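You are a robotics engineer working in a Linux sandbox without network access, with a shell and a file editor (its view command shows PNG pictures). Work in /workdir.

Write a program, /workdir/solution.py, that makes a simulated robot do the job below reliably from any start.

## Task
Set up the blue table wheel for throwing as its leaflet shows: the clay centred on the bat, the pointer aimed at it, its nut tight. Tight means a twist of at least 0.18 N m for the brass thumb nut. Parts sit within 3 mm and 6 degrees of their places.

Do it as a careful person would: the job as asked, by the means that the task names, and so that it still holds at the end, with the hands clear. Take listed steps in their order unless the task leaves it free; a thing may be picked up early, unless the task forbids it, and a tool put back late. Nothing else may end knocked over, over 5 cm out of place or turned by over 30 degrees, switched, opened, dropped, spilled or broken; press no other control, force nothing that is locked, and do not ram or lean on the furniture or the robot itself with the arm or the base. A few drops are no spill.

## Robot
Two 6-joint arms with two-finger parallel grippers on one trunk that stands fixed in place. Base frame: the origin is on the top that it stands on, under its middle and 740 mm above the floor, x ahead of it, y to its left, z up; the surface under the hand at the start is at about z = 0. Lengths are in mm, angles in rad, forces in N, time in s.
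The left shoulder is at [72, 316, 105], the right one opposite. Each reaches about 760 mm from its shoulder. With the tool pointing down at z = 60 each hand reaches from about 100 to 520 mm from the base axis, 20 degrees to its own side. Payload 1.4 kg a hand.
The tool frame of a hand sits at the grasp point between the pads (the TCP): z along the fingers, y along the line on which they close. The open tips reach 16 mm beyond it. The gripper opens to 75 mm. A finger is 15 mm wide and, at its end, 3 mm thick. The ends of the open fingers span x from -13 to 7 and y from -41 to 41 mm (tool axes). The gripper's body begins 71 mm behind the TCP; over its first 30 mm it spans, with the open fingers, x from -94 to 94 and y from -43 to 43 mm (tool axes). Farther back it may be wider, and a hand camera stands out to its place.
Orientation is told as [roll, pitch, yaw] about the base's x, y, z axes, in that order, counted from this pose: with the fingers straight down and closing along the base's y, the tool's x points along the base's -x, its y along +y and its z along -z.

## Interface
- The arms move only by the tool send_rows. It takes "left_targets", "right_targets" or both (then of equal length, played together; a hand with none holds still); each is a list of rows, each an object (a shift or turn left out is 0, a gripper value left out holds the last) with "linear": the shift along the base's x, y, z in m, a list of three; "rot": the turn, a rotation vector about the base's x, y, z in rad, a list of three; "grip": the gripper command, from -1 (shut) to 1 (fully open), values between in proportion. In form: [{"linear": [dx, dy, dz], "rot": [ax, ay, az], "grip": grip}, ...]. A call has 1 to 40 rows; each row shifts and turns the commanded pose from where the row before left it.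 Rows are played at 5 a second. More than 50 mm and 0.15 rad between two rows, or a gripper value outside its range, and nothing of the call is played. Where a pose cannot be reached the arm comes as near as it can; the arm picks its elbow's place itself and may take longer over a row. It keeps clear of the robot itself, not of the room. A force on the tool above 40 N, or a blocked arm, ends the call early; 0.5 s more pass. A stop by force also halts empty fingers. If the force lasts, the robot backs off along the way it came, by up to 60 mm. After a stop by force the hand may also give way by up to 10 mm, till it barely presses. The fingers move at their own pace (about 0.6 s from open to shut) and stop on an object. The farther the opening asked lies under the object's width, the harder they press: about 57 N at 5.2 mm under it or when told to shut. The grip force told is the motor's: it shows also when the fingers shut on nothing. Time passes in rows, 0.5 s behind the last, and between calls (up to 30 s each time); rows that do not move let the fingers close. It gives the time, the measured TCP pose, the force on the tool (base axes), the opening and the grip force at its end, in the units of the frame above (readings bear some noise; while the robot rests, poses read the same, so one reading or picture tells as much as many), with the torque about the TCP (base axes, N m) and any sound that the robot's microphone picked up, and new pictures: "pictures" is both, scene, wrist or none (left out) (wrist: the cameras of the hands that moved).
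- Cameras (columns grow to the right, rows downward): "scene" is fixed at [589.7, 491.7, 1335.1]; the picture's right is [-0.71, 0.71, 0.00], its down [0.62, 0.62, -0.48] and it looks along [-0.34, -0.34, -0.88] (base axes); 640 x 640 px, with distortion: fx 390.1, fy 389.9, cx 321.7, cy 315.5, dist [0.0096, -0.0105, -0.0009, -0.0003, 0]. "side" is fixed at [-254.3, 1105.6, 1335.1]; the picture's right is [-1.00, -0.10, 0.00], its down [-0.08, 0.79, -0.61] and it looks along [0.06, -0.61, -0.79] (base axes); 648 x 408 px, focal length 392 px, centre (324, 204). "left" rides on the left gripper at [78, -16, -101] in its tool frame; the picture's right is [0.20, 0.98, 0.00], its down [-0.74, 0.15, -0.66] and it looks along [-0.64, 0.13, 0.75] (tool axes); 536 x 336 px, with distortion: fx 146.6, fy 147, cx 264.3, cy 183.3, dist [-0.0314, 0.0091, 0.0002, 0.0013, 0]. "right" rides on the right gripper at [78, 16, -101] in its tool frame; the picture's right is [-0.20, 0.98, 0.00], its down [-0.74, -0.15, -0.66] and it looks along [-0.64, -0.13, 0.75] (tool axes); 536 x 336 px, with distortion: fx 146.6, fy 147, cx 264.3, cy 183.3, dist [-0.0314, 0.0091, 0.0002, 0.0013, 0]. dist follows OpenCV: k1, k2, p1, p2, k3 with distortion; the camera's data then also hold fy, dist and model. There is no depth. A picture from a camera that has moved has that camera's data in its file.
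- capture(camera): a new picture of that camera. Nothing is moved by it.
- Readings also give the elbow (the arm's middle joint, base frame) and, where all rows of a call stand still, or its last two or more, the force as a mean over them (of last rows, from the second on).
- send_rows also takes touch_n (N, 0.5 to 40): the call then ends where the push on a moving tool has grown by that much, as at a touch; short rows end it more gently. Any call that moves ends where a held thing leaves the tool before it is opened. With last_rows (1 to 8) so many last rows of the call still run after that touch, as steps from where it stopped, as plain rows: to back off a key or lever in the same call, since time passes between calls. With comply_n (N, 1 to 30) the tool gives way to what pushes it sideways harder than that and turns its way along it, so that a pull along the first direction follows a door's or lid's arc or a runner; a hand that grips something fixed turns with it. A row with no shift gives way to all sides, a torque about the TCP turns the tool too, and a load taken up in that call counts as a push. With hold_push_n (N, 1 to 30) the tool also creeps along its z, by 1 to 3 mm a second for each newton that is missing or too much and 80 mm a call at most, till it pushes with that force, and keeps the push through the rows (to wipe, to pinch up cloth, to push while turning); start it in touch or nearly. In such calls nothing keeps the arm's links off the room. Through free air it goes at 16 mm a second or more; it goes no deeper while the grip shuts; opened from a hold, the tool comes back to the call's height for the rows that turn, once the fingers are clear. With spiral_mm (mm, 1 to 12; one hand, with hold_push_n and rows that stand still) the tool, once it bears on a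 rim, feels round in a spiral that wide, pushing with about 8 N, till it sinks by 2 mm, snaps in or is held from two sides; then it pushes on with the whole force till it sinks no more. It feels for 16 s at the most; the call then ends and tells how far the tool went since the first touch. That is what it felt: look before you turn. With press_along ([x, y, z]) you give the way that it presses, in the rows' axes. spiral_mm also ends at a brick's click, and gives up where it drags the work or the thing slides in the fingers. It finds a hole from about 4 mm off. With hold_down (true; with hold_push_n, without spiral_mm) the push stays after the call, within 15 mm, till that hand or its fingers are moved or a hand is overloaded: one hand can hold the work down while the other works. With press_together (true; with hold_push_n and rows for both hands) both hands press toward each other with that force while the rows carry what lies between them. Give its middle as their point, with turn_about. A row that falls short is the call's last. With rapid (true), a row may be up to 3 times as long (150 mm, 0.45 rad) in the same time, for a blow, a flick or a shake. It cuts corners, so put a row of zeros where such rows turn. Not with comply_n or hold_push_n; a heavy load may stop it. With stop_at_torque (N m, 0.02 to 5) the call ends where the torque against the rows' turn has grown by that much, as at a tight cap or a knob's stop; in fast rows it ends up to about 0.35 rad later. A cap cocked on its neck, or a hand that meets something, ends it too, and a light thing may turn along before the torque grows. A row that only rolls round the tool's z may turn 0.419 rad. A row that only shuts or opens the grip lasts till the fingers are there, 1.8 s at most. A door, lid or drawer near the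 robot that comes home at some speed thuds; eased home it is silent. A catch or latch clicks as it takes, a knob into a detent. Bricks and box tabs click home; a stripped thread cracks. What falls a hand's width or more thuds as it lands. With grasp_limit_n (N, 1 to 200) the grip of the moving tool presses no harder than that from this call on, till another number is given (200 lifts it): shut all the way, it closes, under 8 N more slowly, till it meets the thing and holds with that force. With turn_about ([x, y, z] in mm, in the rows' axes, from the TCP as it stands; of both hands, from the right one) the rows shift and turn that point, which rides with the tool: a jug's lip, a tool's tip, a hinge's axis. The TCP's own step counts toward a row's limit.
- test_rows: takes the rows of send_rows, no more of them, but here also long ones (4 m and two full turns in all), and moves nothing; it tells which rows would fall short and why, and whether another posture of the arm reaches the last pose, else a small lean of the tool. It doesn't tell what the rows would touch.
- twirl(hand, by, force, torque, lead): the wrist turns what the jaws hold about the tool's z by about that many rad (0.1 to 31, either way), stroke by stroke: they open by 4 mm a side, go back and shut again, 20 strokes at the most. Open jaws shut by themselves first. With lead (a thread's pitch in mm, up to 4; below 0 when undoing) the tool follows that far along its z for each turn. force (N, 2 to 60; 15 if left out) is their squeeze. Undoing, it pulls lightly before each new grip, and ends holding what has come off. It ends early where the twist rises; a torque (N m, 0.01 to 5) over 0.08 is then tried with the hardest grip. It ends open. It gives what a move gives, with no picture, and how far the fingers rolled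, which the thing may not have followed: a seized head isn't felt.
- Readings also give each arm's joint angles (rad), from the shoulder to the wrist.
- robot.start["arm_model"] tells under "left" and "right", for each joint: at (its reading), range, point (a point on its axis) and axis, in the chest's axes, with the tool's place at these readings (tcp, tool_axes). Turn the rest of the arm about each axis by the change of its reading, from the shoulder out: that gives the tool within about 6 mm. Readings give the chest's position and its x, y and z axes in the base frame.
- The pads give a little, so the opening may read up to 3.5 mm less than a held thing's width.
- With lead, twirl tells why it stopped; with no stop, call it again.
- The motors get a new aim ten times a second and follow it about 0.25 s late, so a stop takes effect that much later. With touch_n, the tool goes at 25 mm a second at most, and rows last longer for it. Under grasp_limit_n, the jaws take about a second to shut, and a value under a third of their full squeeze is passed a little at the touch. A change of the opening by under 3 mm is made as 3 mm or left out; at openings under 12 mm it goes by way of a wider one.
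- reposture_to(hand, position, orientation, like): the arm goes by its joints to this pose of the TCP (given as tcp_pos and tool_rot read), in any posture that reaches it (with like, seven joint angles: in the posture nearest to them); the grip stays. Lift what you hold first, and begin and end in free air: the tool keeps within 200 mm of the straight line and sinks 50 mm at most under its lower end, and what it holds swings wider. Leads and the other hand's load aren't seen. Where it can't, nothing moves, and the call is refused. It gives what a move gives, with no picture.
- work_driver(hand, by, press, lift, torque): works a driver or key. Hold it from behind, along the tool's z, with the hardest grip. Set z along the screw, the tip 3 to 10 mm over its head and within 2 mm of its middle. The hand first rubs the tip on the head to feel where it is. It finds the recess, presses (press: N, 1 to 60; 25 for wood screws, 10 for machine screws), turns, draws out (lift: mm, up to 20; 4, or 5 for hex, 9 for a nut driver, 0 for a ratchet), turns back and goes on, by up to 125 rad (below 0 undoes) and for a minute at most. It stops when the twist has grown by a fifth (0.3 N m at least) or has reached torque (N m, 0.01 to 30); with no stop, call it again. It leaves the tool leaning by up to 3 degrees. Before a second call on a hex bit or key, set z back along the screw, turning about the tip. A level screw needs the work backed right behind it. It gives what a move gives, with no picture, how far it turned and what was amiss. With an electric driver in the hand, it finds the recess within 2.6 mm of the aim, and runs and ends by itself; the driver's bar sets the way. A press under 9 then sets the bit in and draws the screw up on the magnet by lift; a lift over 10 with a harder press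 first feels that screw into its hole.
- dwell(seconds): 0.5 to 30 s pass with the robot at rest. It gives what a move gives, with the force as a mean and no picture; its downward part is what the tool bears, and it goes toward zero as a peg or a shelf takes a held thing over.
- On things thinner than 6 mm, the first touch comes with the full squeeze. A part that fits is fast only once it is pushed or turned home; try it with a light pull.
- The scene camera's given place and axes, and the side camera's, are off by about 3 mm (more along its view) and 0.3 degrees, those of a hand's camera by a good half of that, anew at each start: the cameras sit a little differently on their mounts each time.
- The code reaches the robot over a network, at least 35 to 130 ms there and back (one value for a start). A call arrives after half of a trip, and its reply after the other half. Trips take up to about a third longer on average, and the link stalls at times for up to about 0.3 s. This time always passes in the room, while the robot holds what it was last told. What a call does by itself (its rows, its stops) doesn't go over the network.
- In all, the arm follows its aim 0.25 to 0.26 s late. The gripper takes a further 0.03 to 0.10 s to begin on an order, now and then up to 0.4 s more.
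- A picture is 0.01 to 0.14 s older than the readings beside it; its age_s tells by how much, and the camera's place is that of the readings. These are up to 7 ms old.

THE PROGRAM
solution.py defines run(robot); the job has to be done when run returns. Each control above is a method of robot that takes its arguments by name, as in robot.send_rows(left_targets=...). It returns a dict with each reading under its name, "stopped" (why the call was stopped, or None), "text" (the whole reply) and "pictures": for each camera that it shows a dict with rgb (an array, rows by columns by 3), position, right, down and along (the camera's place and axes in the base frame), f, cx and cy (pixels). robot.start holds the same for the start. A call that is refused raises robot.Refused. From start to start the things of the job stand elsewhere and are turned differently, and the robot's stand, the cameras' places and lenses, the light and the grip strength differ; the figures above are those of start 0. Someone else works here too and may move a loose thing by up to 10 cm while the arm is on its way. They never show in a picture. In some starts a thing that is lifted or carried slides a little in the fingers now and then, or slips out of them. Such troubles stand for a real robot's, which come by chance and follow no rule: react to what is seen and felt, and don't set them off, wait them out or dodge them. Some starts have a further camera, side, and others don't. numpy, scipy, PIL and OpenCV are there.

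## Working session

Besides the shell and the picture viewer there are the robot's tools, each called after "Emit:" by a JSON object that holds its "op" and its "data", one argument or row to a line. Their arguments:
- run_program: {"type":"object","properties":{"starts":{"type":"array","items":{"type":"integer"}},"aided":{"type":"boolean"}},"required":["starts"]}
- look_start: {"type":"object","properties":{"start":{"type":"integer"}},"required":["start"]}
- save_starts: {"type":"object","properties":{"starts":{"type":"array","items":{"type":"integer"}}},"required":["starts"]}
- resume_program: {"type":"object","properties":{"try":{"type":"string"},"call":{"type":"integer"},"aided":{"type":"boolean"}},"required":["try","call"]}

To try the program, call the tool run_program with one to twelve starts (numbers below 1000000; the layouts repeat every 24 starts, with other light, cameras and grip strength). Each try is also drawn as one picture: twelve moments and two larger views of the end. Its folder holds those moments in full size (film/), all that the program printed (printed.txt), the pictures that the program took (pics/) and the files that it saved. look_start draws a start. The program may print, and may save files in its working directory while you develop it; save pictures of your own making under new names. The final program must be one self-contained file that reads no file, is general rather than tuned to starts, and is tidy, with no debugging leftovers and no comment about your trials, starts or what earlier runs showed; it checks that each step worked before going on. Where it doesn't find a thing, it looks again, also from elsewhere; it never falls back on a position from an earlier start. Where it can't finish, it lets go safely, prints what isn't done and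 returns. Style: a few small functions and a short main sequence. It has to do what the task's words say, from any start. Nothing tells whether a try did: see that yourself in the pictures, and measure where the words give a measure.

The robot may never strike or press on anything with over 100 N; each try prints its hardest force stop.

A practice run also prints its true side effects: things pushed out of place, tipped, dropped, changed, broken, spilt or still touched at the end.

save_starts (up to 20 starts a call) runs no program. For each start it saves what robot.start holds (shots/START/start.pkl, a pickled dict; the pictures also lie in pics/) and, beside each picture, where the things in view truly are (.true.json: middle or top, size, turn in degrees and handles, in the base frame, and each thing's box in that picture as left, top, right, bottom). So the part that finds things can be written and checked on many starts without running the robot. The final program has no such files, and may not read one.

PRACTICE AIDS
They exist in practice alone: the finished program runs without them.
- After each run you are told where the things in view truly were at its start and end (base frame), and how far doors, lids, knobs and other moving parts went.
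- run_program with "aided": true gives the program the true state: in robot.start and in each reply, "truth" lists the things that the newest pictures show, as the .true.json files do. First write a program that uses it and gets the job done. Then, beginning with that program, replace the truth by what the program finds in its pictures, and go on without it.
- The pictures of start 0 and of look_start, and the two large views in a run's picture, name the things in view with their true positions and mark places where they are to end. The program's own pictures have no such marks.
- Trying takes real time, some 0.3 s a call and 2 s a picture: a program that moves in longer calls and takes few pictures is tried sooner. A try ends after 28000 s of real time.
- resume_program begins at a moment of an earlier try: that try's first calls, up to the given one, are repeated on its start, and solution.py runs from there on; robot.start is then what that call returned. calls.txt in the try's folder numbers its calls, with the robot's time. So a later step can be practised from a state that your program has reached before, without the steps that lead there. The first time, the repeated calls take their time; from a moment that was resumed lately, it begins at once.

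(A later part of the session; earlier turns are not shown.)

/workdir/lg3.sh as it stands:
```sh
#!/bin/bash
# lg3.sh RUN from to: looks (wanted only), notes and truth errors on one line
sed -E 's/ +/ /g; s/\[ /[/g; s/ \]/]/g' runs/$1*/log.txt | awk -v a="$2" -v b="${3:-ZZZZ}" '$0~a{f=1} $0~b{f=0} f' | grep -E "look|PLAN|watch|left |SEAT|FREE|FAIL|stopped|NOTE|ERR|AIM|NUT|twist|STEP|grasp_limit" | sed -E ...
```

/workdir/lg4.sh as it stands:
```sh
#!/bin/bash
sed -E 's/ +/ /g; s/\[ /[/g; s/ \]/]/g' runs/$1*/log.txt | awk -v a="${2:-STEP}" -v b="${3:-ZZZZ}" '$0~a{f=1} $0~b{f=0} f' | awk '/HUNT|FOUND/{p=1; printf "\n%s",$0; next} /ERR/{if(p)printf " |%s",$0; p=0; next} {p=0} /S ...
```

Emit:
{"op": "run_program", "data": {
  "starts": [85,87,90,92,77,91,84,86],
  "aided": true
}}

```text
start 85: the program ran to its end; ended at 1111 s after 622 calls; force stops 0; side effects: none; picture: runs/032_start85/film.png
truly, at the start (base frame, mm): splash pan half middle [384.0, 354.0, 20.0], turned 4.0 degrees; splash pan half middle [380.0, 499.0, 20.0], turned 0.0 degrees; aluminium head middle [263.0, -112.0, 10.0], turned -90.0 degrees; small red bat middle [498.0, -102.0, 33.0], turned -90.0 degrees; stiff clay ball middle [250.0, -258.0, 22.0], turned -80.0 degrees; bat pin middle [347.0, -280.0, 29.0], turned -66.0 degrees; bat pin middle [388.0, -262.0, 29.0], turned -66.0 degrees; gauge post middle [433.0, -241.0, 72.0], turned -66.0 degrees; gauge pointer middle [556.0, 266.0, 8.0], turned -99.0 degrees; brass thumb nut middle [636.0, -198.0, 7.0], turned -65.0 degrees; pin rack middle [392.0, -260.0, 15.0], turned -66.0 degrees; blue bar die middle [416.0, -370.0, 5.0], turned -90.0 degrees; red strap die middle [338.0, -370.0, 5.0], turned -90.0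 degrees; white piston middle [495.0, -370.0, 19.0], turned -90.0 degrees; banded barrel middle [360.0, -460.0, 37.0], turned -90.0 degrees; table wheel middle [380.0, 130.0, 56.0], turned -90.0 degrees
truly, at the end (base frame, mm): splash pan half middle [319.0, 129.0, 86.0], turned 90.0 degrees; splash pan half middle [440.0, 131.0, 86.0], turned -90.0 degrees; aluminium head middle [380.0, 130.0, 104.0], turned -90.0 degrees; small red bat middle [380.0, 131.0, 119.0], turned -90.0 degrees; stiff clay ball middle [380.0, 132.0, 145.0], turned -70.0 degrees; bat pin middle [380.0, 73.0, 113.0], turned -74.0 degrees; gauge post middle [482.0, 28.0, 134.0], turned -45.0 degrees; gauge pointer middle [451.0, 59.0, 183.0], turned -45.0 degrees; brass thumb nut middle [482.0, 28.0, 198.0], turned -57.0 degrees; banded barrel middle [360.0, -460.0, 37.0], turned -90.0 degrees; red strap die middle [338.0, -370.0, 5.0], turned -90.0 degrees; die ring middle [265.0, -460.0, 7.0], turned -90.0 degrees; yellow coil die middle [260.0, -370.0, 5.0], turned -90.0 degrees; blue bar die middle [416.0, -370.0, 5.0], turned -90.0 degrees; clay slug middle [475.0, -455.0, 24.0], turned -90.0 degrees; pin rack middle [392.0, -260.0, 15.0], turned -66.0 degrees

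start 87: the program ran to its end; ended at 1045 s after 576 calls; force stops 0; side effects: none; picture: runs/032_start87/film.png
truly, at the start (base frame, mm): splash pan half middle [311.0, 638.0, 20.0], turned 2.0 degrees; splash pan half middle [338.0, 794.0, 20.0], turned -3.0 degrees; aluminium head middle [298.0, 190.0, 10.0], turned -92.0 degrees; small red bat middle [482.0, 199.0, 33.0], turned -99.0 degrees; stiff clay ball middle [269.0, 36.0, 22.0], turned -124.0 degrees; bat pin middle [361.0, 66.0, 29.0], turned -95.0 degrees; bat pin middle [406.0, 62.0, 29.0], turned -95.0 degrees; gauge post middle [456.0, 58.0, 72.0], turned -95.0 degrees; gauge pointer middle [546.0, 676.0, 8.0], turned -94.0 degrees; brass thumb nut middle [425.0, -6.0, 7.0], turned -86.0 degrees; table wheel middle [380.0, 430.0, 56.0], turned -90.0 degrees; banded barrel middle [360.0, -160.0, 37.0], turned -90.0 degrees; bat rest middle [482.0, 199.0, 14.0], turned -99.0 degrees; clay slug middle [475.0, -155.0, 24.0], turned -90.0 degrees; green yoke middle [430.0, -475.0, 6.0], turned 0.0 degrees; die ring middle [265.0, -160.0, 7.0], turned -90.0 degrees
truly, at the end (base frame, mm): splash pan half middle [319.0, 429.0, 86.0], turned 90.0 degrees; splash pan half middle [441.0, 429.0, 86.0], turned -90.0 degrees; aluminium head middle [380.0, 430.0, 104.0], turned 87.0 degrees; small red bat middle [381.0, 430.0, 119.0], turned -93.0 degrees; stiff clay ball middle [381.0, 431.0, 145.0], turned -112.0 degrees; bat pin middle [378.0, 372.0, 113.0], turned -138.0 degrees; gauge post middle [482.0, 329.0, 134.0], turned -44.0 degrees; gauge pointer middle [451.0, 360.0, 183.0], turned -45.0 degrees; brass thumb nut middle [482.0, 329.0, 198.0], turned -105.0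 degrees; table wheel middle [380.0, 430.0, 56.0], turned -90.0 degrees; green yoke middle [430.0, -475.0, 6.0], turned 0.0 degrees; screw block middle [430.0, -555.0, 18.0], turned -90.0 degrees; catch board middle [300.0, -585.0, 15.0], turned -90.0 degrees; banded barrel middle [360.0, -160.0, 37.0], turned -90.0 degrees; die ring middle [265.0, -160.0, 7.0], turned -90.0 degrees; bat rest middle [482.0, 199.0, 14.0], turned -98.0 degrees

start 90: the program ran to its end; ended at 23 s after 13 calls; force stops 0; side effects: none; picture: runs/032_start90/film.png
truly, at the start (base frame, mm): splash pan half middle [321.0, 343.0, 20.0], turned -2.0 degrees; splash pan half middle [357.0, 495.0, 20.0], turned -3.0 degrees; aluminium head middle [313.0, -101.0, 10.0], turned -98.0 degrees; small red bat middle [498.0, -102.0, 33.0], turned -90.0 degrees; stiff clay ball middle [152.0, -203.0, 22.0], turned -108.0 degrees; bat pin middle [363.0, -268.0, 29.0], turned -96.0 degrees; bat pin middle [407.0, -272.0, 29.0], turned -96.0 degrees; gauge post middle [457.0, -277.0, 72.0], turned -96.0 degrees; gauge pointer middle [552.0, 283.0, 8.0], turned -103.0 degrees; brass thumb nut middle [650.0, -221.0, 7.0], turned -111.0 degrees; pin rack middle [412.0, -273.0, 15.0], turned -96.0 degrees; blue bar die middle [416.0, -370.0, 5.0], turned -90.0 degrees; red strap die middle [338.0, -370.0, 5.0], turned -90.0 degrees; white piston middle [495.0, -370.0, 19.0], turned -90.0 degrees; table wheel middle [380.0, 130.0, 56.0], turned -90.0 degrees; banded barrel middle [360.0, -460.0, 37.0], turned -90.0 degrees
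truly, at the end (base frame, mm): splash pan half middle [321.0, 343.0, 20.0], turned -2.0 degrees; splash pan half middle [357.0, 495.0, 20.0], turned -3.0 degrees; aluminium head middle [313.0, -101.0, 10.0], turned -98.0 degrees; small red bat middle [498.0, -102.0, 33.0], turned -90.0 degrees; stiff clay ball middle [152.0, -203.0, 22.0], turned -108.0 degrees; bat pin middle [363.0, -268.0, 29.0], turned -96.0 degrees; bat pin middle [407.0, -272.0, 29.0], turned -96.0 degrees; gauge post middle [457.0, -277.0, 72.0], turned -96.0 degrees; gauge pointer middle [552.0, 283.0, 8.0], turned -103.0 degrees; brass thumb nut middle [650.0, -221.0, 7.0], turned -111.0 degrees; banded barrel middle [360.0, -460.0, 37.0], turned -90.0 degrees; die ring middle [265.0, -460.0, 7.0], turned -90.0 degrees; red strap die middle [338.0, -370.0, 5.0], turned -90.0 degrees; yellow coil die middle [260.0, -370.0, 5.0], turned -90.0 degrees; blue bar die middle [416.0, -370.0, 5.0], turned -90.0 degrees; clay slug middle [475.0, -455.0, 24.0], turned -90.0 degrees
Stopped: the left arm was held up on its way (out of reach). Not done: all of it.

start 92: the program ran to its end; ended at 1108 s after 478 calls; force stops 0; side effects: none; picture: runs/032_start92/film.png
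truly, at the start (base frame, mm): splash pan half middle [344.0, 340.0, 20.0], turned -1.0 degrees; splash pan half middle [341.0, 493.0, 20.0], turned -2.0 degrees; aluminium head middle [307.0, -99.0, 10.0], turned -78.0 degrees; small red bat middle [498.0, -102.0, 33.0], turned -90.0 degrees; stiff clay ball middle [248.0, -247.0, 22.0], turned -76.0 degrees; bat pin middle [360.0, -263.0, 29.0], turned -88.0 degrees; bat pin middle [405.0, -262.0, 29.0], turned -88.0 degrees; gauge post middle [455.0, -260.0, 72.0], turned -88.0 degrees; gauge pointer middle [551.0, 281.0, 8.0], turned -99.0 degrees; brass thumb nut middle [517.0, -264.0, 7.0], turned -66.0 degrees; pin rack middle [410.0, -262.0, 15.0], turned -88.0 degrees; blue bar die middle [416.0, -370.0, 5.0], turned -90.0 degrees; red strap die middle [338.0, -370.0, 5.0], turned -90.0 degrees; white piston middle [495.0, -370.0, 19.0], turned -90.0 degrees; table wheel middle [380.0, 130.0, 56.0], turned -90.0 degrees; banded barrel middle [360.0, -460.0, 37.0], turned -90.0 degrees
truly, at the end (base frame, mm): splash pan half middle [319.0, 129.0, 86.0], turned 91.0 degrees; splash pan half middle [441.0, 129.0, 86.0], turned -89.0 degrees; aluminium head middle [380.0, 130.0, 104.0], turned -90.0 degrees; small red bat middle [379.0, 130.0, 119.0], turned -90.0 degrees; stiff clay ball middle [378.0, 129.0, 145.0], turned -58.0 degrees; gauge post middle [422.0, -85.0, 6.0], turned -130.0 degrees; gauge pointer middle [551.0, 281.0, 8.0], turned -99.0 degrees; brass thumb nut middle [517.0, -264.0, 7.0], turned -66.0 degrees; banded barrel middle [360.0, -460.0, 37.0], turned -90.0 degrees; red strap die middle [338.0, -370.0, 5.0], turned -90.0 degrees; die ring middle [265.0, -460.0, 7.0], turned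 -90.0 degrees; yellow coil die middle [260.0, -370.0, 5.0], turned -90.0 degrees; blue bar die middle [416.0, -370.0, 5.0], turned -90.0 degrees; clay slug middle [475.0, -455.0, 24.0], turned -90.0 degrees; pin rack middle [410.0, -262.0, 15.0], turned -88.0 degrees; white piston middle [495.0, -370.0, 19.0], turned -90.0 degrees
Stopped: the post is lost. Not done: post, pointer, nut, tightening the nut, aiming the pointer.

start 77: the program ran to its end; ended at 2529 s after 1327 calls; force stops 0; side effects: none; picture: runs/032_start77/film.png
truly, at the start (base frame, mm): splash pan half middle [391.0, 334.0, 20.0], turned -1.0 degrees; splash pan half middle [384.0, 488.0, 20.0], turned 3.0 degrees; aluminium head middle [282.0, -92.0, 10.0], turned -94.0 degrees; small red bat middle [495.0, -101.0, 33.0], turned -86.0 degrees; stiff clay ball middle [145.0, -181.0, 22.0], turned -106.0 degrees; bat pin middle [338.0, -233.0, 29.0], turned -95.0 degrees; bat pin middle [383.0, -237.0, 29.0], turned -95.0 degrees; gauge post middle [433.0, -241.0, 72.0], turned -95.0 degrees; gauge pointer middle [568.0, 395.0, 8.0], turned -90.0 degrees; brass thumb nut middle [646.0, -128.0, 7.0], turned -81.0 degrees; pin rack middle [388.0, -237.0, 15.0], turned -95.0 degrees; blue bar die middle [416.0, -370.0, 5.0], turned -90.0 degrees; red strap die middle [338.0, -370.0, 5.0], turned -90.0 degrees; white piston middle [495.0, -370.0, 19.0], turned -90.0 degrees; banded barrel middle [360.0, -460.0, 37.0], turned -90.0 degrees; table wheel middle [380.0, 130.0, 56.0], turned -90.0 degrees
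truly, at the end (base frame, mm): splash pan half middle [319.0, 129.0, 86.0], turned 90.0 degrees; splash pan half middle [440.0, 131.0, 86.0], turned -90.0 degrees; aluminium head middle [380.0, 130.0, 104.0], turned -88.0 degrees; small red bat middle [382.0, 129.0, 119.0], turned -87.0 degrees; stiff clay ball middle [381.0, 129.0, 145.0], turned -57.0 degrees; bat pin middle [434.0, 41.0, 76.0], turned 106.0 degrees; gauge post middle [482.0, 29.0, 134.0], turned -46.0 degrees; gauge pointer middle [450.0, 61.0, 183.0], turned -45.0 degrees; brass thumb nut middle [481.0, 29.0, 198.0], turned -139.0 degrees; banded barrel middle [360.0, -460.0, 37.0], turned -90.0 degrees; die ring middle [265.0, -460.0, 7.0], turned -90.0 degrees; red strap die middle [338.0, -370.0, 5.0], turned -90.0 degrees; yellow coil die middle [260.0, -370.0, 5.0], turned -90.0 degrees; blue bar die middle [416.0, -370.0, 5.0], turned -90.0 degrees; clay slug middle [475.0, -455.0, 24.0], turned -90.0 degrees; white piston middle [495.0, -370.0, 19.0], turned -90.0 degrees

start 91: the program ran to its end; ended at 1022 s after 574 calls; force stops 0; side effects: none; picture: runs/032_start91/film.png
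truly, at the start (base frame, mm): splash pan half middle [390.0, 349.0, 20.0], turned 1.0 degrees; splash pan half middle [385.0, 495.0, 20.0], turned 0.0 degrees; aluminium head middle [303.0, -110.0, 10.0], turned -80.0 degrees; small red bat middle [498.0, -102.0, 33.0], turned -90.0 degrees; stiff clay ball middle [174.0, -243.0, 22.0], turned -99.0 degrees; bat pin middle [368.0, -266.0, 29.0], turned -107.0 degrees; bat pin middle [411.0, -279.0, 29.0], turned -107.0 degrees; gauge post middle [459.0, -293.0, 72.0], turned -107.0 degrees; gauge pointer middle [546.0, 410.0, 8.0], turned -86.0 degrees; brass thumb nut middle [635.0, -146.0, 7.0], turned -80.0 degrees; pin rack middle [416.0, -280.0, 15.0], turned -107.0 degrees; blue bar die middle [416.0, -370.0, 5.0], turned -90.0 degrees; red strap die middle [338.0, -370.0, 5.0], turned -90.0 degrees; white piston middle [495.0, -370.0, 19.0], turned -90.0 degrees; table wheel middle [380.0, 130.0, 56.0], turned -90.0 degrees; banded barrel middle [360.0, -460.0, 37.0], turned -90.0 degrees
truly, at the end (base frame, mm): splash pan half middle [319.0, 129.0, 86.0], turned 90.0 degrees; splash pan half middle [442.0, 130.0, 86.0], turned -90.0 degrees; aluminium head middle [380.0, 130.0, 104.0], turned -90.0 degrees; small red bat middle [379.0, 129.0, 119.0], turned -90.0 degrees; stiff clay ball middle [380.0, 130.0, 145.0], turned -54.0 degrees; bat pin middle [379.0, 71.0, 113.0], turned -60.0 degrees; gauge post middle [482.0, 28.0, 134.0], turned -41.0 degrees; gauge pointer middle [450.0, 60.0, 183.0], turned -45.0 degrees; brass thumb nut middle [482.0, 28.0, 198.0], turned -98.0 degrees; banded barrel middle [360.0, -460.0, 37.0], turned -90.0 degrees; red strap die middle [338.0, -370.0, 5.0],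 turned -90.0 degrees; die ring middle [265.0, -460.0, 7.0], turned -90.0 degrees; yellow coil die middle [260.0, -370.0, 5.0], turned -90.0 degrees; blue bar die middle [416.0, -370.0, 5.0], turned -90.0 degrees; clay slug middle [475.0, -455.0, 24.0], turned -90.0 degrees; pin rack middle [415.0, -280.0, 15.0], turned -107.0 degrees

start 84: the program ran to its end; ended at 1061 s after 624 calls; force stops 0; side effects: none; picture: runs/032_start84/film.png
truly, at the start (base frame, mm): splash pan half middle [388.0, 450.0, 20.0], turned 0.0 degrees; splash pan half middle [380.0, 599.0, 20.0], turned 0.0 degrees; aluminium head middle [274.0, -15.0, 10.0], turned -87.0 degrees; small red bat middle [492.0, 1.0, 33.0], turned -86.0 degrees; stiff clay ball middle [219.0, -159.0, 22.0], turned -86.0 degrees; bat pin middle [340.0, -153.0, 29.0], turned -106.0 degrees; bat pin middle [383.0, -165.0, 29.0], turned -106.0 degrees; gauge post middle [431.0, -179.0, 72.0], turned -106.0 degrees; gauge pointer middle [550.0, 421.0, 8.0], turned -84.0 degrees; brass thumb nut middle [660.0, -112.0, 7.0], turned -90.0 degrees; table wheel middle [380.0, 230.0, 56.0], turned -90.0 degrees; banded barrel middle [360.0, -360.0, 37.0], turned -90.0 degrees; blue bar die middle [416.0, -270.0, 5.0], turned -90.0 degrees; red strap die middle [338.0, -270.0, 5.0], turned -90.0 degrees; clay slug middle [475.0, -355.0, 24.0], turned -90.0 degrees; white piston middle [495.0, -270.0, 19.0], turned -90.0 degrees
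truly, at the end (base frame, mm): splash pan half middle [319.0, 229.0, 86.0], turned 90.0 degrees; splash pan half middle [441.0, 229.0, 86.0], turned -90.0 degrees; aluminium head middle [380.0, 230.0, 104.0], turned -90.0 degrees; small red bat middle [379.0, 231.0, 119.0], turned -90.0 degrees; stiff clay ball middle [379.0, 231.0, 145.0], turned 7.0 degrees; bat pin middle [379.0, 172.0, 113.0], turned -93.0 degrees; gauge post middle [482.0, 128.0, 134.0], turned -40.0 degrees; gauge pointer middle [451.0, 160.0, 183.0], turned -46.0 degrees; brass thumb nut middle [482.0, 128.0, 198.0], turned -113.0 degrees; banded barrel middle [360.0, -360.0, 37.0], turned -90.0 degrees; die ring middle [265.0, -360.0, 7.0], turned -90.0 degrees; clay slug middle [475.0, -355.0, 24.0], turned -90.0 degrees; red strap die middle [338.0, -270.0, 5.0], turned -90.0 degrees; table wheel middle [380.0, 230.0, 56.0], turned -90.0 degrees; yellow coil die middle [260.0, -270.0, 5.0], turned -90.0 degrees; blue bar die middle [416.0, -270.0, 5.0], turned -90.0 degrees

start 86: the program ran to its end; ended at 1190 s after 670 calls; force stops 0; side effects: none; picture: runs/032_start86/film.png
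truly, at the start (base frame, mm): splash pan half middle [364.0, 445.0, 20.0], turned 2.0 degrees; splash pan half middle [385.0, 599.0, 20.0], turned 4.0 degrees; aluminium head middle [271.0, -5.0, 10.0], turned -98.0 degrees; small red bat middle [498.0, -2.0, 33.0], turned -90.0 degrees; stiff clay ball middle [209.0, -157.0, 22.0], turned -73.0 degrees; bat pin middle [356.0, -168.0, 29.0], turned -89.0 degrees; bat pin middle [401.0, -168.0, 29.0], turned -89.0 degrees; gauge post middle [451.0, -167.0, 72.0], turned -89.0 degrees; gauge pointer middle [568.0, 514.0, 8.0], turned -115.0 degrees; brass thumb nut middle [629.0, -79.0, 7.0], turned -58.0 degrees; banded barrel middle [360.0, -360.0, 37.0], turned -90.0 degrees; blue bar die middle [416.0, -270.0, 5.0], turned -90.0 degrees; red strap die middle [338.0, -270.0, 5.0], turned -90.0 degrees; clay slug middle [475.0, -355.0, 24.0], turned -90.0 degrees; white piston middle [495.0, -270.0, 19.0], turned -90.0 degrees; pin rack middle [406.0, -168.0, 15.0], turned -89.0 degrees
truly, at the end (base frame, mm): splash pan half middle [318.0, 230.0, 86.0], turned 90.0 degrees; splash pan half middle [441.0, 230.0, 86.0], turned -90.0 degrees; aluminium head middle [380.0, 230.0, 104.0], turned -88.0 degrees; small red bat middle [380.0, 231.0, 119.0], turned -88.0 degrees; stiff clay ball middle [380.0, 230.0, 145.0], turned 28.0 degrees; bat pin middle [382.0, 172.0, 113.0], turned -103.0 degrees; gauge post middle [482.0, 128.0, 134.0], turned -42.0 degrees; gauge pointer middle [451.0, 160.0, 183.0], turned -45.0 degrees; brass thumb nut middle [482.0, 128.0, 198.0], turned -122.0 degrees; banded barrel middle [360.0, -360.0, 37.0], turned -90.0 degrees; die ring middle [265.0, -360.0, 7.0], turned -90.0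 degrees; clay slug middle [475.0, -355.0, 24.0], turned -90.0 degrees; table wheel middle [380.0, 230.0, 56.0], turned -90.0 degrees; red strap die middle [338.0, -270.0, 5.0], turned -90.0 degrees; yellow coil die middle [260.0, -270.0, 5.0], turned -90.0 degrees; blue bar die middle [416.0, -270.0, 5.0], turned -90.0 degrees
```

```bash
cd /workdir; grep -v cand runs/032_start90/log.txt | sed -E 's/ +/ /g' | cut -c1-220; for s in 92 77; do echo == $s; ./lg4.sh 032_start$s | cut -c1-200; done
```

```text
1 t1.2 l n3 at [349.9 299. 136.3] want [-50. 0.3 28. ] lag [ 0.4 0.8 -1.4] F [ 1.5 -0.7 0.2] M [0.01, -0.03, -0.03] w 75.0 0.1 ['head pan, tilt: [0.202, 1.061]']
2 t2.4 r n3 at [ 349.2 -297.5 159.9] want [-50. -0.4 28. ] lag [ 2.2 0.5 -0.2] F [ 3. -0.5 0.6] M [-0.01, -0.03, -0.04] w 75.0 0.0 ['head pan, tilt: [0.202, 1.061]']
 route 1.0 264.0
3 t5.8 l n14 at [313.9 443.7 267.1] want [-43.4 143.4 128. ] lag [7.4 1.4 2.8] F [0.9 0.3 1.5] M [0.05, -0.08, 0.01] w 75.0 0.0 ['head pan, tilt: [0.202, 1.061]']
 look4 l [0. 0. 0. 0. 0. 0.] 
 route 1.0 267.0
5 t10.2 l n15 at [489.4 298. 238.1] want [ 157.4 -143.7 -35.1] lag [18.2 -2. 6.1] F [-1.2 0.5 -1.9] M [0.01, -0.33, 0.0] w 75.0 0.0 ['head pan, tilt: [0.202, 1.061]']
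 route 1.0 238.0
6 t11.3 l n3 at [479.8 299.9 229.3] want [-18.2 2. -6.1] lag [ 8.6 -0.1 -2.7] F [ 1.7 0.1 -0.5] M [0.01, -0.33, 0.04] w 75.0 0.0 ['left hand out of reach, approached as far as the arm can: row 2 (row 2: joint 4 at its en
 look7 l [0. 0. 0. 0. 0. 0.] 
 route 1.0 264.0
8 t13.6 l n10 at [453. 292.5 239.1] want [-136.3 -24.7 35. ] lag [109.5 17.3 -25.2] F [1.6 0. 1.2] M [-0.02, -0.3, 0.01] w 75.0 0.0 ['left hand out of reach, approached as far as the arm can: row 4 (row 4: joint 4 at its
 route 1.0 264.0
9 t15.0 l n8 at [414.5 284.3 246.9] want [-109.5 -17.3 25.2] lag [ 71. 9.1 -17.4] F [1. 0.7 0.5] M [-0.05, -0.25, -0.03] w 75.0 0.1 ['left hand out of reach, approached as far as the arm can: row 4 (row 4: joint 4 at its
 route 1.0 264.0
10 t16.3 l n6 at [383.1 281.8 252.7] want [-71. -9.1 17.4] lag [ 39.6 6.6 -11.6] F [ 1.2 -0.5 -0.3] M [-0.01, -0.2, 0.02] w 75.0 0.1 ['left hand out of reach, approached as far as the arm can: row 3 (row 3: joint 4 at it
FAILED the left arm was held up on its way (out of reach)
 route 1.0 264.0
11 t18.3 l n11 at [340.5 386.1 258. ] want [-65.1 138.5 11.6] lag [ 22.5 -34.2 -6.3] F [ 0.6 -0.2 -0.2] M [0.05, -0.19, -0.05] w 75.0 0.0 ['left hand out of reach, approached as far as the arm can: row 7 (row 7: joint 4 
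 route 1.0 264.0
12 t19.7 l n5 at [326.1 411.6 260.2] want [-22.5 34.2 6.3] lag [ 8.1 -8.7 -4.1] F [-2. 0.3 -2.1] M [0.07, -0.15, 0.0] w 75.0 0.1 ['left hand out of reach, approached as far as the arm can: row 4 (row 4: joint 4 at its en
 route 1.0 264.0
13 t22.9 r n13 at [ 317.5 -421.8 262.9] want [ -30.7 -123. 104.3] lag [-0.5 -1.5 -1.4] F [-0.2 -0.1 -0.7] M [-0.01, -0.02, 0.01] w 75.0 0.1 ['head pan, tilt: [0.202, 1.061]']
== 92

STEP first pan half
PLAN pan left 0.84 False [37.5 113.2 34.9 28.3 168.7 -18.2]
STEP second pan half
PLAN pan left 0.73 False [-79.2 89.2 35.4 -56.3 147.2 -4.2]
STEP head
PLAN head left 1.0 False [0. 3.2 27.5 116.4 116.4 -20.5]
STEP first pin
PLAN pin right 0.67 False [-7.2 0. 17.7 0. 130. 0.]
STEP second pin
PLAN pin right 0.83 False [-3.6 0. 19.4 0. 150. 0.]
STEP bat
PLAN bat right 0.83 False [-69.5 -5.2 18.7 -107.3 107.3 33.8]
STEP clay
PLAN ball left 0.79 False [1.4 5.4 27.8 118.9 91.2 -43.3]
STEP post
PLAN post right 0.88 False [-5. 0. 56.3 0. 135. 0.]
NOTE the post does not go into its place
 HUNT post 3 [483. 16. 0.] 50 -> 0.56 [362.7 39.2 184.8 -61.7 80.8 48.8] 13s | ERR post [-39.8 198. 169.9 97.6 90.]
 HUNT post 5 [386. 104. 0.] 8 -> 0.34 [335. 90.6 169.9 -25.3 87.4 25.3] 14s | ERR post [-33.1 222.2 163.6 90.2 90.]
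 HUNT post 3 [483. 16. 0.] 110 -> 0.53 [486.8 -0.8 102.4 127.1 0.2 -127.2] 13s | ERR post [-6.8 95.6 96.6 89.9 90.]
 HUNT post 5 [418. -1. 0.] 8 -> 0.46 [490.5 -2. 108.8 126.9 0.8 -126.9] 12s | ERR post [-2.7 94. 102.9 89.9 90.]
 HUNT post 3 [483. 196. 0.] 90 -> 0.49 [453. 218. 96.4 40.2 83.3 -40.2] 12s | ERR post [68.5 258.3 89.9 89.8 90.]
 HUNT post 5 [496. 164. 0.] 8 -> 0.45 [522.3 105.1 111.8 -89.5 53.6 89.5] 12s | ERR post [64.1 255.7 105.1 90.2 90.]
 HUNT post 3 [483. -164. 0.] 90 -> 0.56 [774. -264.2 10.2 53.6 90. -85.8] 12s | ERR post [358. -227.3 3.5 91.1 90.]
 HUNT post 5 [777. -333. 0.] 8 -> 0.38 [777.1 -395.5 6. -64.3 72.4 64.3] 12s | ERR post [367. -222.8 0.9 90.2 90.]
 HUNT post 3 [303. 16. 0.] 90 -> 0.47 [256.5 52. 112.1 -68.3 69.9 68.3] 12s | ERR post [-170.8 214.3 106. 90.2 90.]
 HUNT post 5 [258. 121. 0.] 8 -> 0.47 [271.7 47.9 111. -70.7 68.3 70.7] 12s | ERR post [-158.5 210.5 104.8 90.2 90.]
 HUNT post 3 [663. 16. 0.] 90 -> 0.46 [775.5 -256.5 11.8 54.8 90.7 -79.9] 12s | ERR post [360.7 -222.5 1.9 93.8 90.]
 HUNT post 5 [781. -325. 0.] 8 -> 0 [775.5 -256.5 11.8 54.8 90.7 -79.9] 6s | ERR post [360.7 -222.5 1.9 93.8 90.]
FAILED the post is lost
== 77

STEP first pan half
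PLAN pan left 0.84 False [37.5 113.2 34.9 28.3 168.7 -18.2]
STEP second pan half
PLAN pan left 0.7 False [-62.5 101.6 35.3 -42. 142.3 -3.]
STEP head
PLAN head left 1.0 False [0. 3.2 27.5 116.4 116.4 -20.5]
STEP first pin
PLAN pin left 0.75 False [-1.4 5.2 18.8 88.3 115. -32.1]
STEP second pin
PLAN pin right 0.83 False [-3.6 0. 19.4 0. 150. 0.]
NOTE the pin does not go into its place
 HUNT pin 3 [362. 69. 0.] 50 -> 0.68 [365.3 68. 120. -4.9 89.9 4.9] 10s | ERR pin [0.5 0.1 -0.2 90.1 90.]
 HUNT pin 5 [364. 68. 0.] 8 -> 0.6 [365.2 73.2 119.7 -14.2 89.2 14.2] 10s | ERR pin [-0.7 4.8 -0.5 90.1 90.]
 FOUND pin [365.2 73.2 119.7 -14.2 89.2 14.2] | ERR pin [-0.7 4.8 -0.5 90.1 90.]
PLAN pin left 0.25 True [-11.6 0. 5.5 -90. 0. -155.9]
NOTE neither hand can take the pin to its place
 HUNT pin 3 [281. -100. 0.] 50 -> 0.65 [316.4 -167. 5.9 -28. 86.8 28.] 9s | ERR pin [0.3 -0.8 -0.8 90. 90.]
 HUNT pin 5 [316. -168. 0.] 8 -> 0.43 [317.6 -167.7 5.9 -24.2 87.6 24.2] 7s | ERR pin [-58.5 1.5 -0.7 90. 90.]
 HUNT pin 3 [281. -100. 0.] 110 -> 0.68 [376.1 -171.8 5.9 -6.7 89.8 6.7] 9s | ERR pin [-0.6 -2.5 -1. 90.1 90.]
 HUNT pin 5 [375. -172. 0.] 8 -> 0.61 [376.6 -170.4 5.9 2.2 90. -2.2] 7s | ERR pin [-0.1 -1.1 -1. 90.1 90.]
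 FOUND pin [376.6 -170.4 5.9 2.2 90. -2.2] | ERR pin [-0.1 -1.1 -1. 90.1 90.]
PLAN pin right 0.69 False [-12.2 0. 11.4 0. 95. 0.]
NOTE the pin is not where it was put
 HUNT pin 3 [383. 78. 0.] 50 -> 0.57 [390.1 76.8 119.3 -120.5 13.6 120.5] 8s | ERR pin [5.9 -1.9 6.1 89.9 0.]
 HUNT pin 5 [391. 77. 0.] 8 -> 0.61 [391.2 78.4 119.3 123.1 8.6 -123.1] 9s | ERR pin [7. -0.1 6.1 89.9 0.]
 FOUND pin [391.2 78.4 119.3 123.1 8.6 -123.1] | ERR pin [7. -0.1 6.1 89.9 0.]
PLAN pin left 0.29 False [-11. -0. 15.6 -171.7 0. -54.1]
STEP bat
PLAN bat right 0.61 True [-69.5 -2.1 18.5 -122. 122. 10.7]
PLAN bat left 0.98 False [-69.5 2.6 18.8 119.3 119.3 -15.7]
NOTE the bat does not go into its place
 HUNT bat 3 [382. 355. 0.] 50 -> 0.86 [383.1 357. -0.2 0.1 -0.1 -0.2] 6s | ERR bat [0.2 2.6 -0.4 0.2 0.]
 HUNT bat 5 [383. 357. 0.] 8 -> 0.87 [383.1 354.6 -0. -0. -0.1 -0.4] 6s | ERR bat [0.2 0.2 -0.3 0.1 0.]
 FOUND bat [383.1 354.6 -0. -0. -0.1 -0.4] | ERR bat [0.2 0.2 -0.3 0.1 0.]
PLAN bat left 0.53 False [-69.5 3.2 19. 116.4 116.4 -20.5]
NOTE off its seat
PLAN bat left 0.92 False [-69.5 3.8 19. 113.4 113.4 -25.1]
NOTE the bat does not go into its place
 HUNT bat 3 [360. 362. -0.] 50 -> 0.86 [344.4 351.8 -0.2 -0. -0.1 17.] 7s | ERR bat [-0.4 -0.3 -0.7 0.1 0.]
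 HUNT bat 5 [344. 352. 0.] 8 -> 0.85 [345. 352.5 -0.5 -0.1 -0.1 17.3] 10s | ERR bat [0.2 0.5 -1. 0.2 0.]
 FOUND bat [345. 352.5 -0.5 -0.1 -0.1 17.3] | ERR bat [0.2 0.5 -1. 0.2 0.]
PLAN bat left 0.83 False [-69.5 5.2 18.7 107.3 107.3 -33.8]
STEP clay
PLAN ball left 0.79 False [2.8 4.8 27.8 132.4 76.4 -48.2]
STEP post
PLAN post right 0.88 False [-5. 0. 56.3 0. 135. 0.]
STEP pointer
PLAN pointer left 0.29 True [3.1 -0. 20. -177.3 0. 31.3]
PLAN pointer left 0.83 False [5.8 -0. 19.3 -169.1 0. 61.6]
STEP nut
PLAN nut right 0.79 False [-3.4 -6. 19.7 -66.7 115.6 31.1]
STEP tightening the nut
STEP aiming the pointer
```

```bash
cd /workdir && for s in 85 87 91 84 86; do echo == $s; ./lg4.sh 032_start$s | grep -v -E "^STEP|^PLAN" | cut -c1-200; grep -E "AIM" runs/032_start$s/log.txt; done; ls runs/032_start92
```

```text
== 85

   AIM [-0.83 -0.29  0.66 -0.62 -0.61 -3.43]
   AIM [ 0.23 -0.45  0.06  0.17 -0.03  0.11]
== 87

   AIM [-0.05 -1.69  0.73  0.41 -0.12 -5.24]
   AIM [ 0.04 -0.45  0.06  0.03  0.09  0.  ]
== 91

   AIM [-0.91 -0.03 -0.01 -0.06 -0.44 -7.54]
   AIM [-0.22 -0.41  0.04  0.13 -0.21 -0.56]
== 84

   AIM [-0.52  0.4   1.16  0.04 -0.17 -9.54]
   AIM [-0.04 -0.49  0.05  0.21 -0.13 -0.97]
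== 86

   AIM [-0.55 -0.41  1.02 -0.07 -0.32 -7.98]
   AIM [-0.19 -0.44  0.03  0.2  -0.19 -0.52]
calls.txt
film
film.png
log.txt
ov
pics
printed.txt
rec.pkl
solution.py
```

```bash
cd /workdir && ./lg3.sh 032_start92 "STEP post" "HUNT" 200; grep "joint 4" runs/032_start90/log.txt | head -2 | cut -c150-700
```

```text
STEP post
PLAN post right 0.88 False [-5. 0. 56.3 0. 135. 0.]
 look254 r RACK:0.90 POST:0.81 | ERR rack [-1.5 -0.6 0.6 0.1 0.] post [-1.5 -1.3 0.7 0.3 0.]
 look256 r RACK:0.93!5 POST:0.85 | ERR rack [-1.5 -0.6 0.6 0.1 0.] post [-1.5 -1.3 0.8 0.3 0.]
 look259 r RACK:0.87!6 POST:0.82 | ERR rack [-1.6 -0.6 0.6 0.2 0.] post [-1.6 -1.3 0.8 0.3 0.]
 look263 r POST:0.78 | ERR post [-1.5 -1.3 0.8 0.3 0.]
264 r {'grasp_limit_n': 200} w 11.3 51.1 ['head pan, tilt: [0.264, 0.932]']
 look267 r POST*:0.94([-0.1 -0.2 -0.1]1.5) | ERR post [-1. -1.1 1. 0.2 0.]
 watch left 1.99 [419. 131. 241.3 64.3 111.3 -33.5]
 look270 l WHEE:0.80 | ERR
 look271 r POST*:0.80 WHEE:0.75 | ERR post [-0.1 -1.8 1.4 0.2 0.]
 look272 l WHEE:0.80 POST:0.77 | ERR post [-0. -1.8 1.3 0.3 0.]
 look275 r POST*:0.83 WHEE:0.74 | ERR post [0.3 -2.4 0.9 0.1 0.]
 look276 l WHEE:0.82 POST:0.65 | ERR post [0.4 -2.4 0.8 0.1 0.]
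 look281 r POST*:0.87 WHEE:0.70 | ERR post [0. -2.6 1.1 0.1 0.]
 look282 l WHEE:0.83 POST:0.69 | ERR post [0.1 -2.5 1. 0.1 0.]
283 r {'touch_n': 5} w 11.3 51.2 @ 7 (right hand): TOUCH
 look284 r POST*:0.84 WHEE:0.74!5 | ERR post [0.7 -2.7 0.8 0.7 1.]
 look285 l WHEE:0.90 POST:0.76 | ERR post [0.7 -2.7 0.7 0.7 1.]
 left [2.44 1.67 30.4]
 look287 r POST*:0.80 WHEE:0.75 | ERR post [0. -2.3 0.9 0.5 0.]
 look288 l WHEE:0.79 POST:0.67 | ERR post [0.1 -2.2 0.9 0.5 0.]
 look289 r POST*:0.84 WHEE:0.72 | ERR post [-0. -2.1 1.1 0.4 0.]
 look290 l WHEE:0.78 POST:0.67 | ERR post [0. -2.1 1. 0.4 0.]
 look292 r POST*:0.77 WHEE:0.75 | ERR post [-0.1 -2.6 1.5 0.2 0.]
 look293 l WHEE:0.79 POST:0.69 | ERR post [-0.1 -2.6 1.4 0.2 0.]
 look298 r POST*:0.81 WHEE:0.69 | ERR post [0.4 -2. 1.4 0.1 0.]
 look299 l WHEE:0.85 POST:0.64 | ERR post [0.4 -2. 1.3 0.1 0.]
300 r {'touch_n': 5} w 11.0 50.9 @ 4 (right hand): TOUCH
 look301 r POST*:0.87 WHEE:0.69 | ERR post [0.5 -0.7 1. 0.2 0.]
 look302 l WHEE:0.94 POST:0.71 | ERR post [0.5 -0.7 1. 0.2 0.]
 left [0.62 -0.14 29.69]
303 r {'hold_push_n': 8, 'spiral_mm': 3, 'press_along': [0, 0, -1]} w 11.0 51.0 @ 3 (right hand): it sank and bears again, or is held from two sides; the commanded pose is now the measured one ['the r
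 look304 r POST*:0.83 WHEE:0.81!5 | ERR post [-0.9 -2.8 0.6 1.4 3.]
 look305 l WHEE:0.82 POST:0.66 | ERR post [-0.9 -2.8 0.6 1.3 3.]
 left after spiral [2.71 0.53 17.32]
307 r {'touch_n': 7} w 11.0 51.2 @ 4 (right hand): TOUCH
 look308 r POST*:0.89 WHEE:0.76 | ERR post [-0.9 -2.8 0.2 0.3 4.]
 look309 l WHEE:0.82 POST:0.77 | ERR post [-0.9 -2.8 0.3 0.2 4.]
 left [2.34 0.17 16.97]
 look311 r POST*:0.85([1.8 -0.1 -1.6]3.3) WHEE:0.75 | ERR post [0.5 -2.6 0.4 2.2 4.]
 look312 l WHEE:0.78 POST:0.77([0.7 0. -0.6]1.3) | ERR post [0.8 -2.3 0.2 3.3 4.]
 look313 r POST*:0.87 WHEE:0.76 | ERR post [0.7 -2.3 0.2 3.4 4.]
 look314 l WHEE:0.79 POST:0.79 | ERR post [0.8 -2.2 0.1 3.4 4.]
 look320 r POST*:0.85 WHEE:0.78 | ERR post [0.7 -2.2 -0.2 0.2 1.]
 look321 l WHEE:0.81 POST:0.67 | ERR post [0.7 -2.3 0. 0.2 1.]
 look327 r POST*:0.85 WHEE:0.79 | ERR post [-0.3 -2.3 0.7 0.1 0.]
 look328 l WHEE:0.87 POST:0.65 | ERR post [-0.3 -2.2 0.6 0.1 0.]
329 r {'touch_n': 5} w 11.0 51.0 @ 6 (right hand): TOUCH
 look330 r POST*:0.84 WHEE:0.79 | ERR post [0.1 -1.5 0.6 1. 1.]
 look331 l WHEE:0.87 POST:0.70 | ERR post [0. -1.6 0.6 1. 1.]
 left [2.99 2.96 30.33]
 look333 r POST*:0.78 WHEE:0.79 | ERR post [0. -1.9 -0.1 0.8 1.]
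 look334 l WHEE:0.78 POST:0.74 | ERR post [-0. -1.9 -0.2 0.8 1.]
 look335 r POST*:0.79 WHEE:0.79 | ERR post [-0. -1.8 -0.2 0.8 1.]
 look336 l WHEE:0.77 POST:0.73 | ERR post [-0. -1.8 -0.2 0.9 1.]
 look338 r POST*:0.88 WHEE:0.81 | ERR post [0.3 -1.2 0.6 0.2 1.]
 look339 l WHEE:0.77 POST:0.64 | ERR post [0.3 -1.2 0.6 0.2 1.]
 look345 r POST*:0.87 WHEE:0.79 | ERR post [-0.3 -2.1 0.2 0.1 1.]
 look346 l WHEE:0.78 POST:0.74 | ERR post [-0.3 -2.2 0.3 0.1 1.]
347 r {'touch_n': 5} w 11.0 51.4 @ 7 (right hand): TOUCH
 look348 r POST*:0.85 WHEE:0.77 | ERR post [-0.1 -1.9 0.5 0.8 1.]
 look349 l WHEE:0.91 POST:0.68 | ERR post [0.3 -2.3 -0.2 0.8 1.]
 left [1.15 1. 30.48]
 look351 r POST*:0.84 WHEE:0.83 | ERR post [0.1 -1.3 0.2 7.6 7.]
 look352 l WHEE:0.67 POST:0.78 | ERR post [0. -1.5 0.2 7.5 7.]
 left after spiral [10.83 9.75 30.57]
 look354 r POST*:0.81([1. -0.1 -2.3]3.1) WHEE:0.80 | ERR post [0.5 -2.3 1.4 3.1 5.]
 look355 l WHEE:0.79 POST:0.75([-0.7 0. 1.6]1.4) | ERR post [0.5 -2.2 0.7 4.4 5.]
 look356 r POST*:0.77 WHEE:0.77 | ERR post [0.5 -2.2 0.8 4.3 5.]
 look357 l WHEE:0.78 POST:0.73 | ERR post [0.4 -2.4 0.8 4.6 5.]
 look363 r POST*:0.93 WHEE:0.76 | ERR post [0.5 -2.2 1.1 0.7 0.]
 look364 l WHEE:0.85 POST:0.78 | ERR post [0.4 -2.3 1.1 0.5 0.]
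 look367 r POST*:0.82 WHEE:0.77 | ERR post [-0.2 -1.9 0.9 0.2 1.]
 look368 l WHEE:0.74 POST:0.72 | ERR post [-0.2 -1.9 0.8 0.3 1.]
369 r {'touch_n': 5} w 11.0 50.8 @ 6 (right hand): TOUCH
 look370 r POST*:0.84 WHEE:0.78 | ERR post [0.1 -0.9 0.4 1. 1.]
 look371 l WHEE:0.85 POST:0.75 | ERR post [0. -1. 0.5 1. 1.]
 left [2.01 2.51 30.19]
 look373 r POST*:0.80 WHEE:0.75 | ERR post [-0. -1.7 0.8 0.8 1.]
 look374 l WHEE:0.76 POST:0.69 | ERR post [-0. -1.7 0.7 0.9 1.]
 look375 r POST*:0.83 WHEE:0.80 | ERR post [-0.1 -1.7 0.7 0.9 1.]
 look376 l WHEE:0.70 POST:0.69 | ERR post [-0.1 -1.7 0.7 0.9 1.]
 look379 r POST*:0.85 WHEE:0.78 | ERR post [-0.1 -1.2 1. 0.3 1.]
 look380 l WHEE:0.75 POST:0.68 | ERR post [-0.1 -1.3 1.1 0.3 1.]
 look386 r POST*:0.87 WHEE:0.76 | ERR post [0.2 -1.8 0.6 0.3 1.]
 look387 l WHEE:0.77 POST:0.71 | ERR post [0.2 -1.8 0.7 0.3 1.]
388 r {'touch_n': 5} w 11.0 50.6 @ 5 (right hand): TOUCH
 look389 r POST*:0.81 WHEE:0.77 | ERR post [0.4 -1.2 0.9 0.3 0.]
 look390 l WHEE:0.88 POST:0.70 | ERR post [0.4 -1.2 0.9 0.3 0.]
 left [-0.22 0.64 30.65]
 look392 r POST*:0.84 WHEE:0.75 | ERR post [0.5 -1.5 0.6 7.4 7.]
 look393 l WHEE:0.68 POST:0.73 | ERR post [0.4 -1.5 0.6 7.4 7.]
 left after spiral [8.89 8.11 30.96]
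 look395 r POST*:0.78([0.7 -0.1 -1.2]2.0) WHEE:0.76 | ERR post [0.7 -1.4 0.7 3.8 5.]
 look396 l WHEE:0.88 POST:0.77([-0.9 0. 1.]1.6) | ERR post [0.3 -1.7 0.7 5.3 5.]
NOTE the post does not go into its place
397 r {'touch_n': 5} w 11.0 51.0 @ 2 (right hand): TOUCH
 watch right 4.04 [404.1 -5.1 195.1 -18.3 139. 6.7]
 look402 r
 watch right 3.79 [461.9 -62.9 195.1 -88.3 115. 32.1]
 look404 r
 watch right 3.07 [376.5 -90.5 132.8 -42.9 103.5 30.]
 look406 r

ut of reach, approached as far as the arm can: row 2 (row 2: joint 4 at its end (1 is at the shoulder); short by 6.0 mm and 0.035 rad)', 'head pan, tilt: [0.202, 1.061]']
nd out of reach, approached as far as the arm can: row 4 (row 4: joint 4 at its end (1 is at the shoulder); short by 12.0 mm and 0.017 rad)', 'head pan, tilt: [0.202, 1.061]']
```

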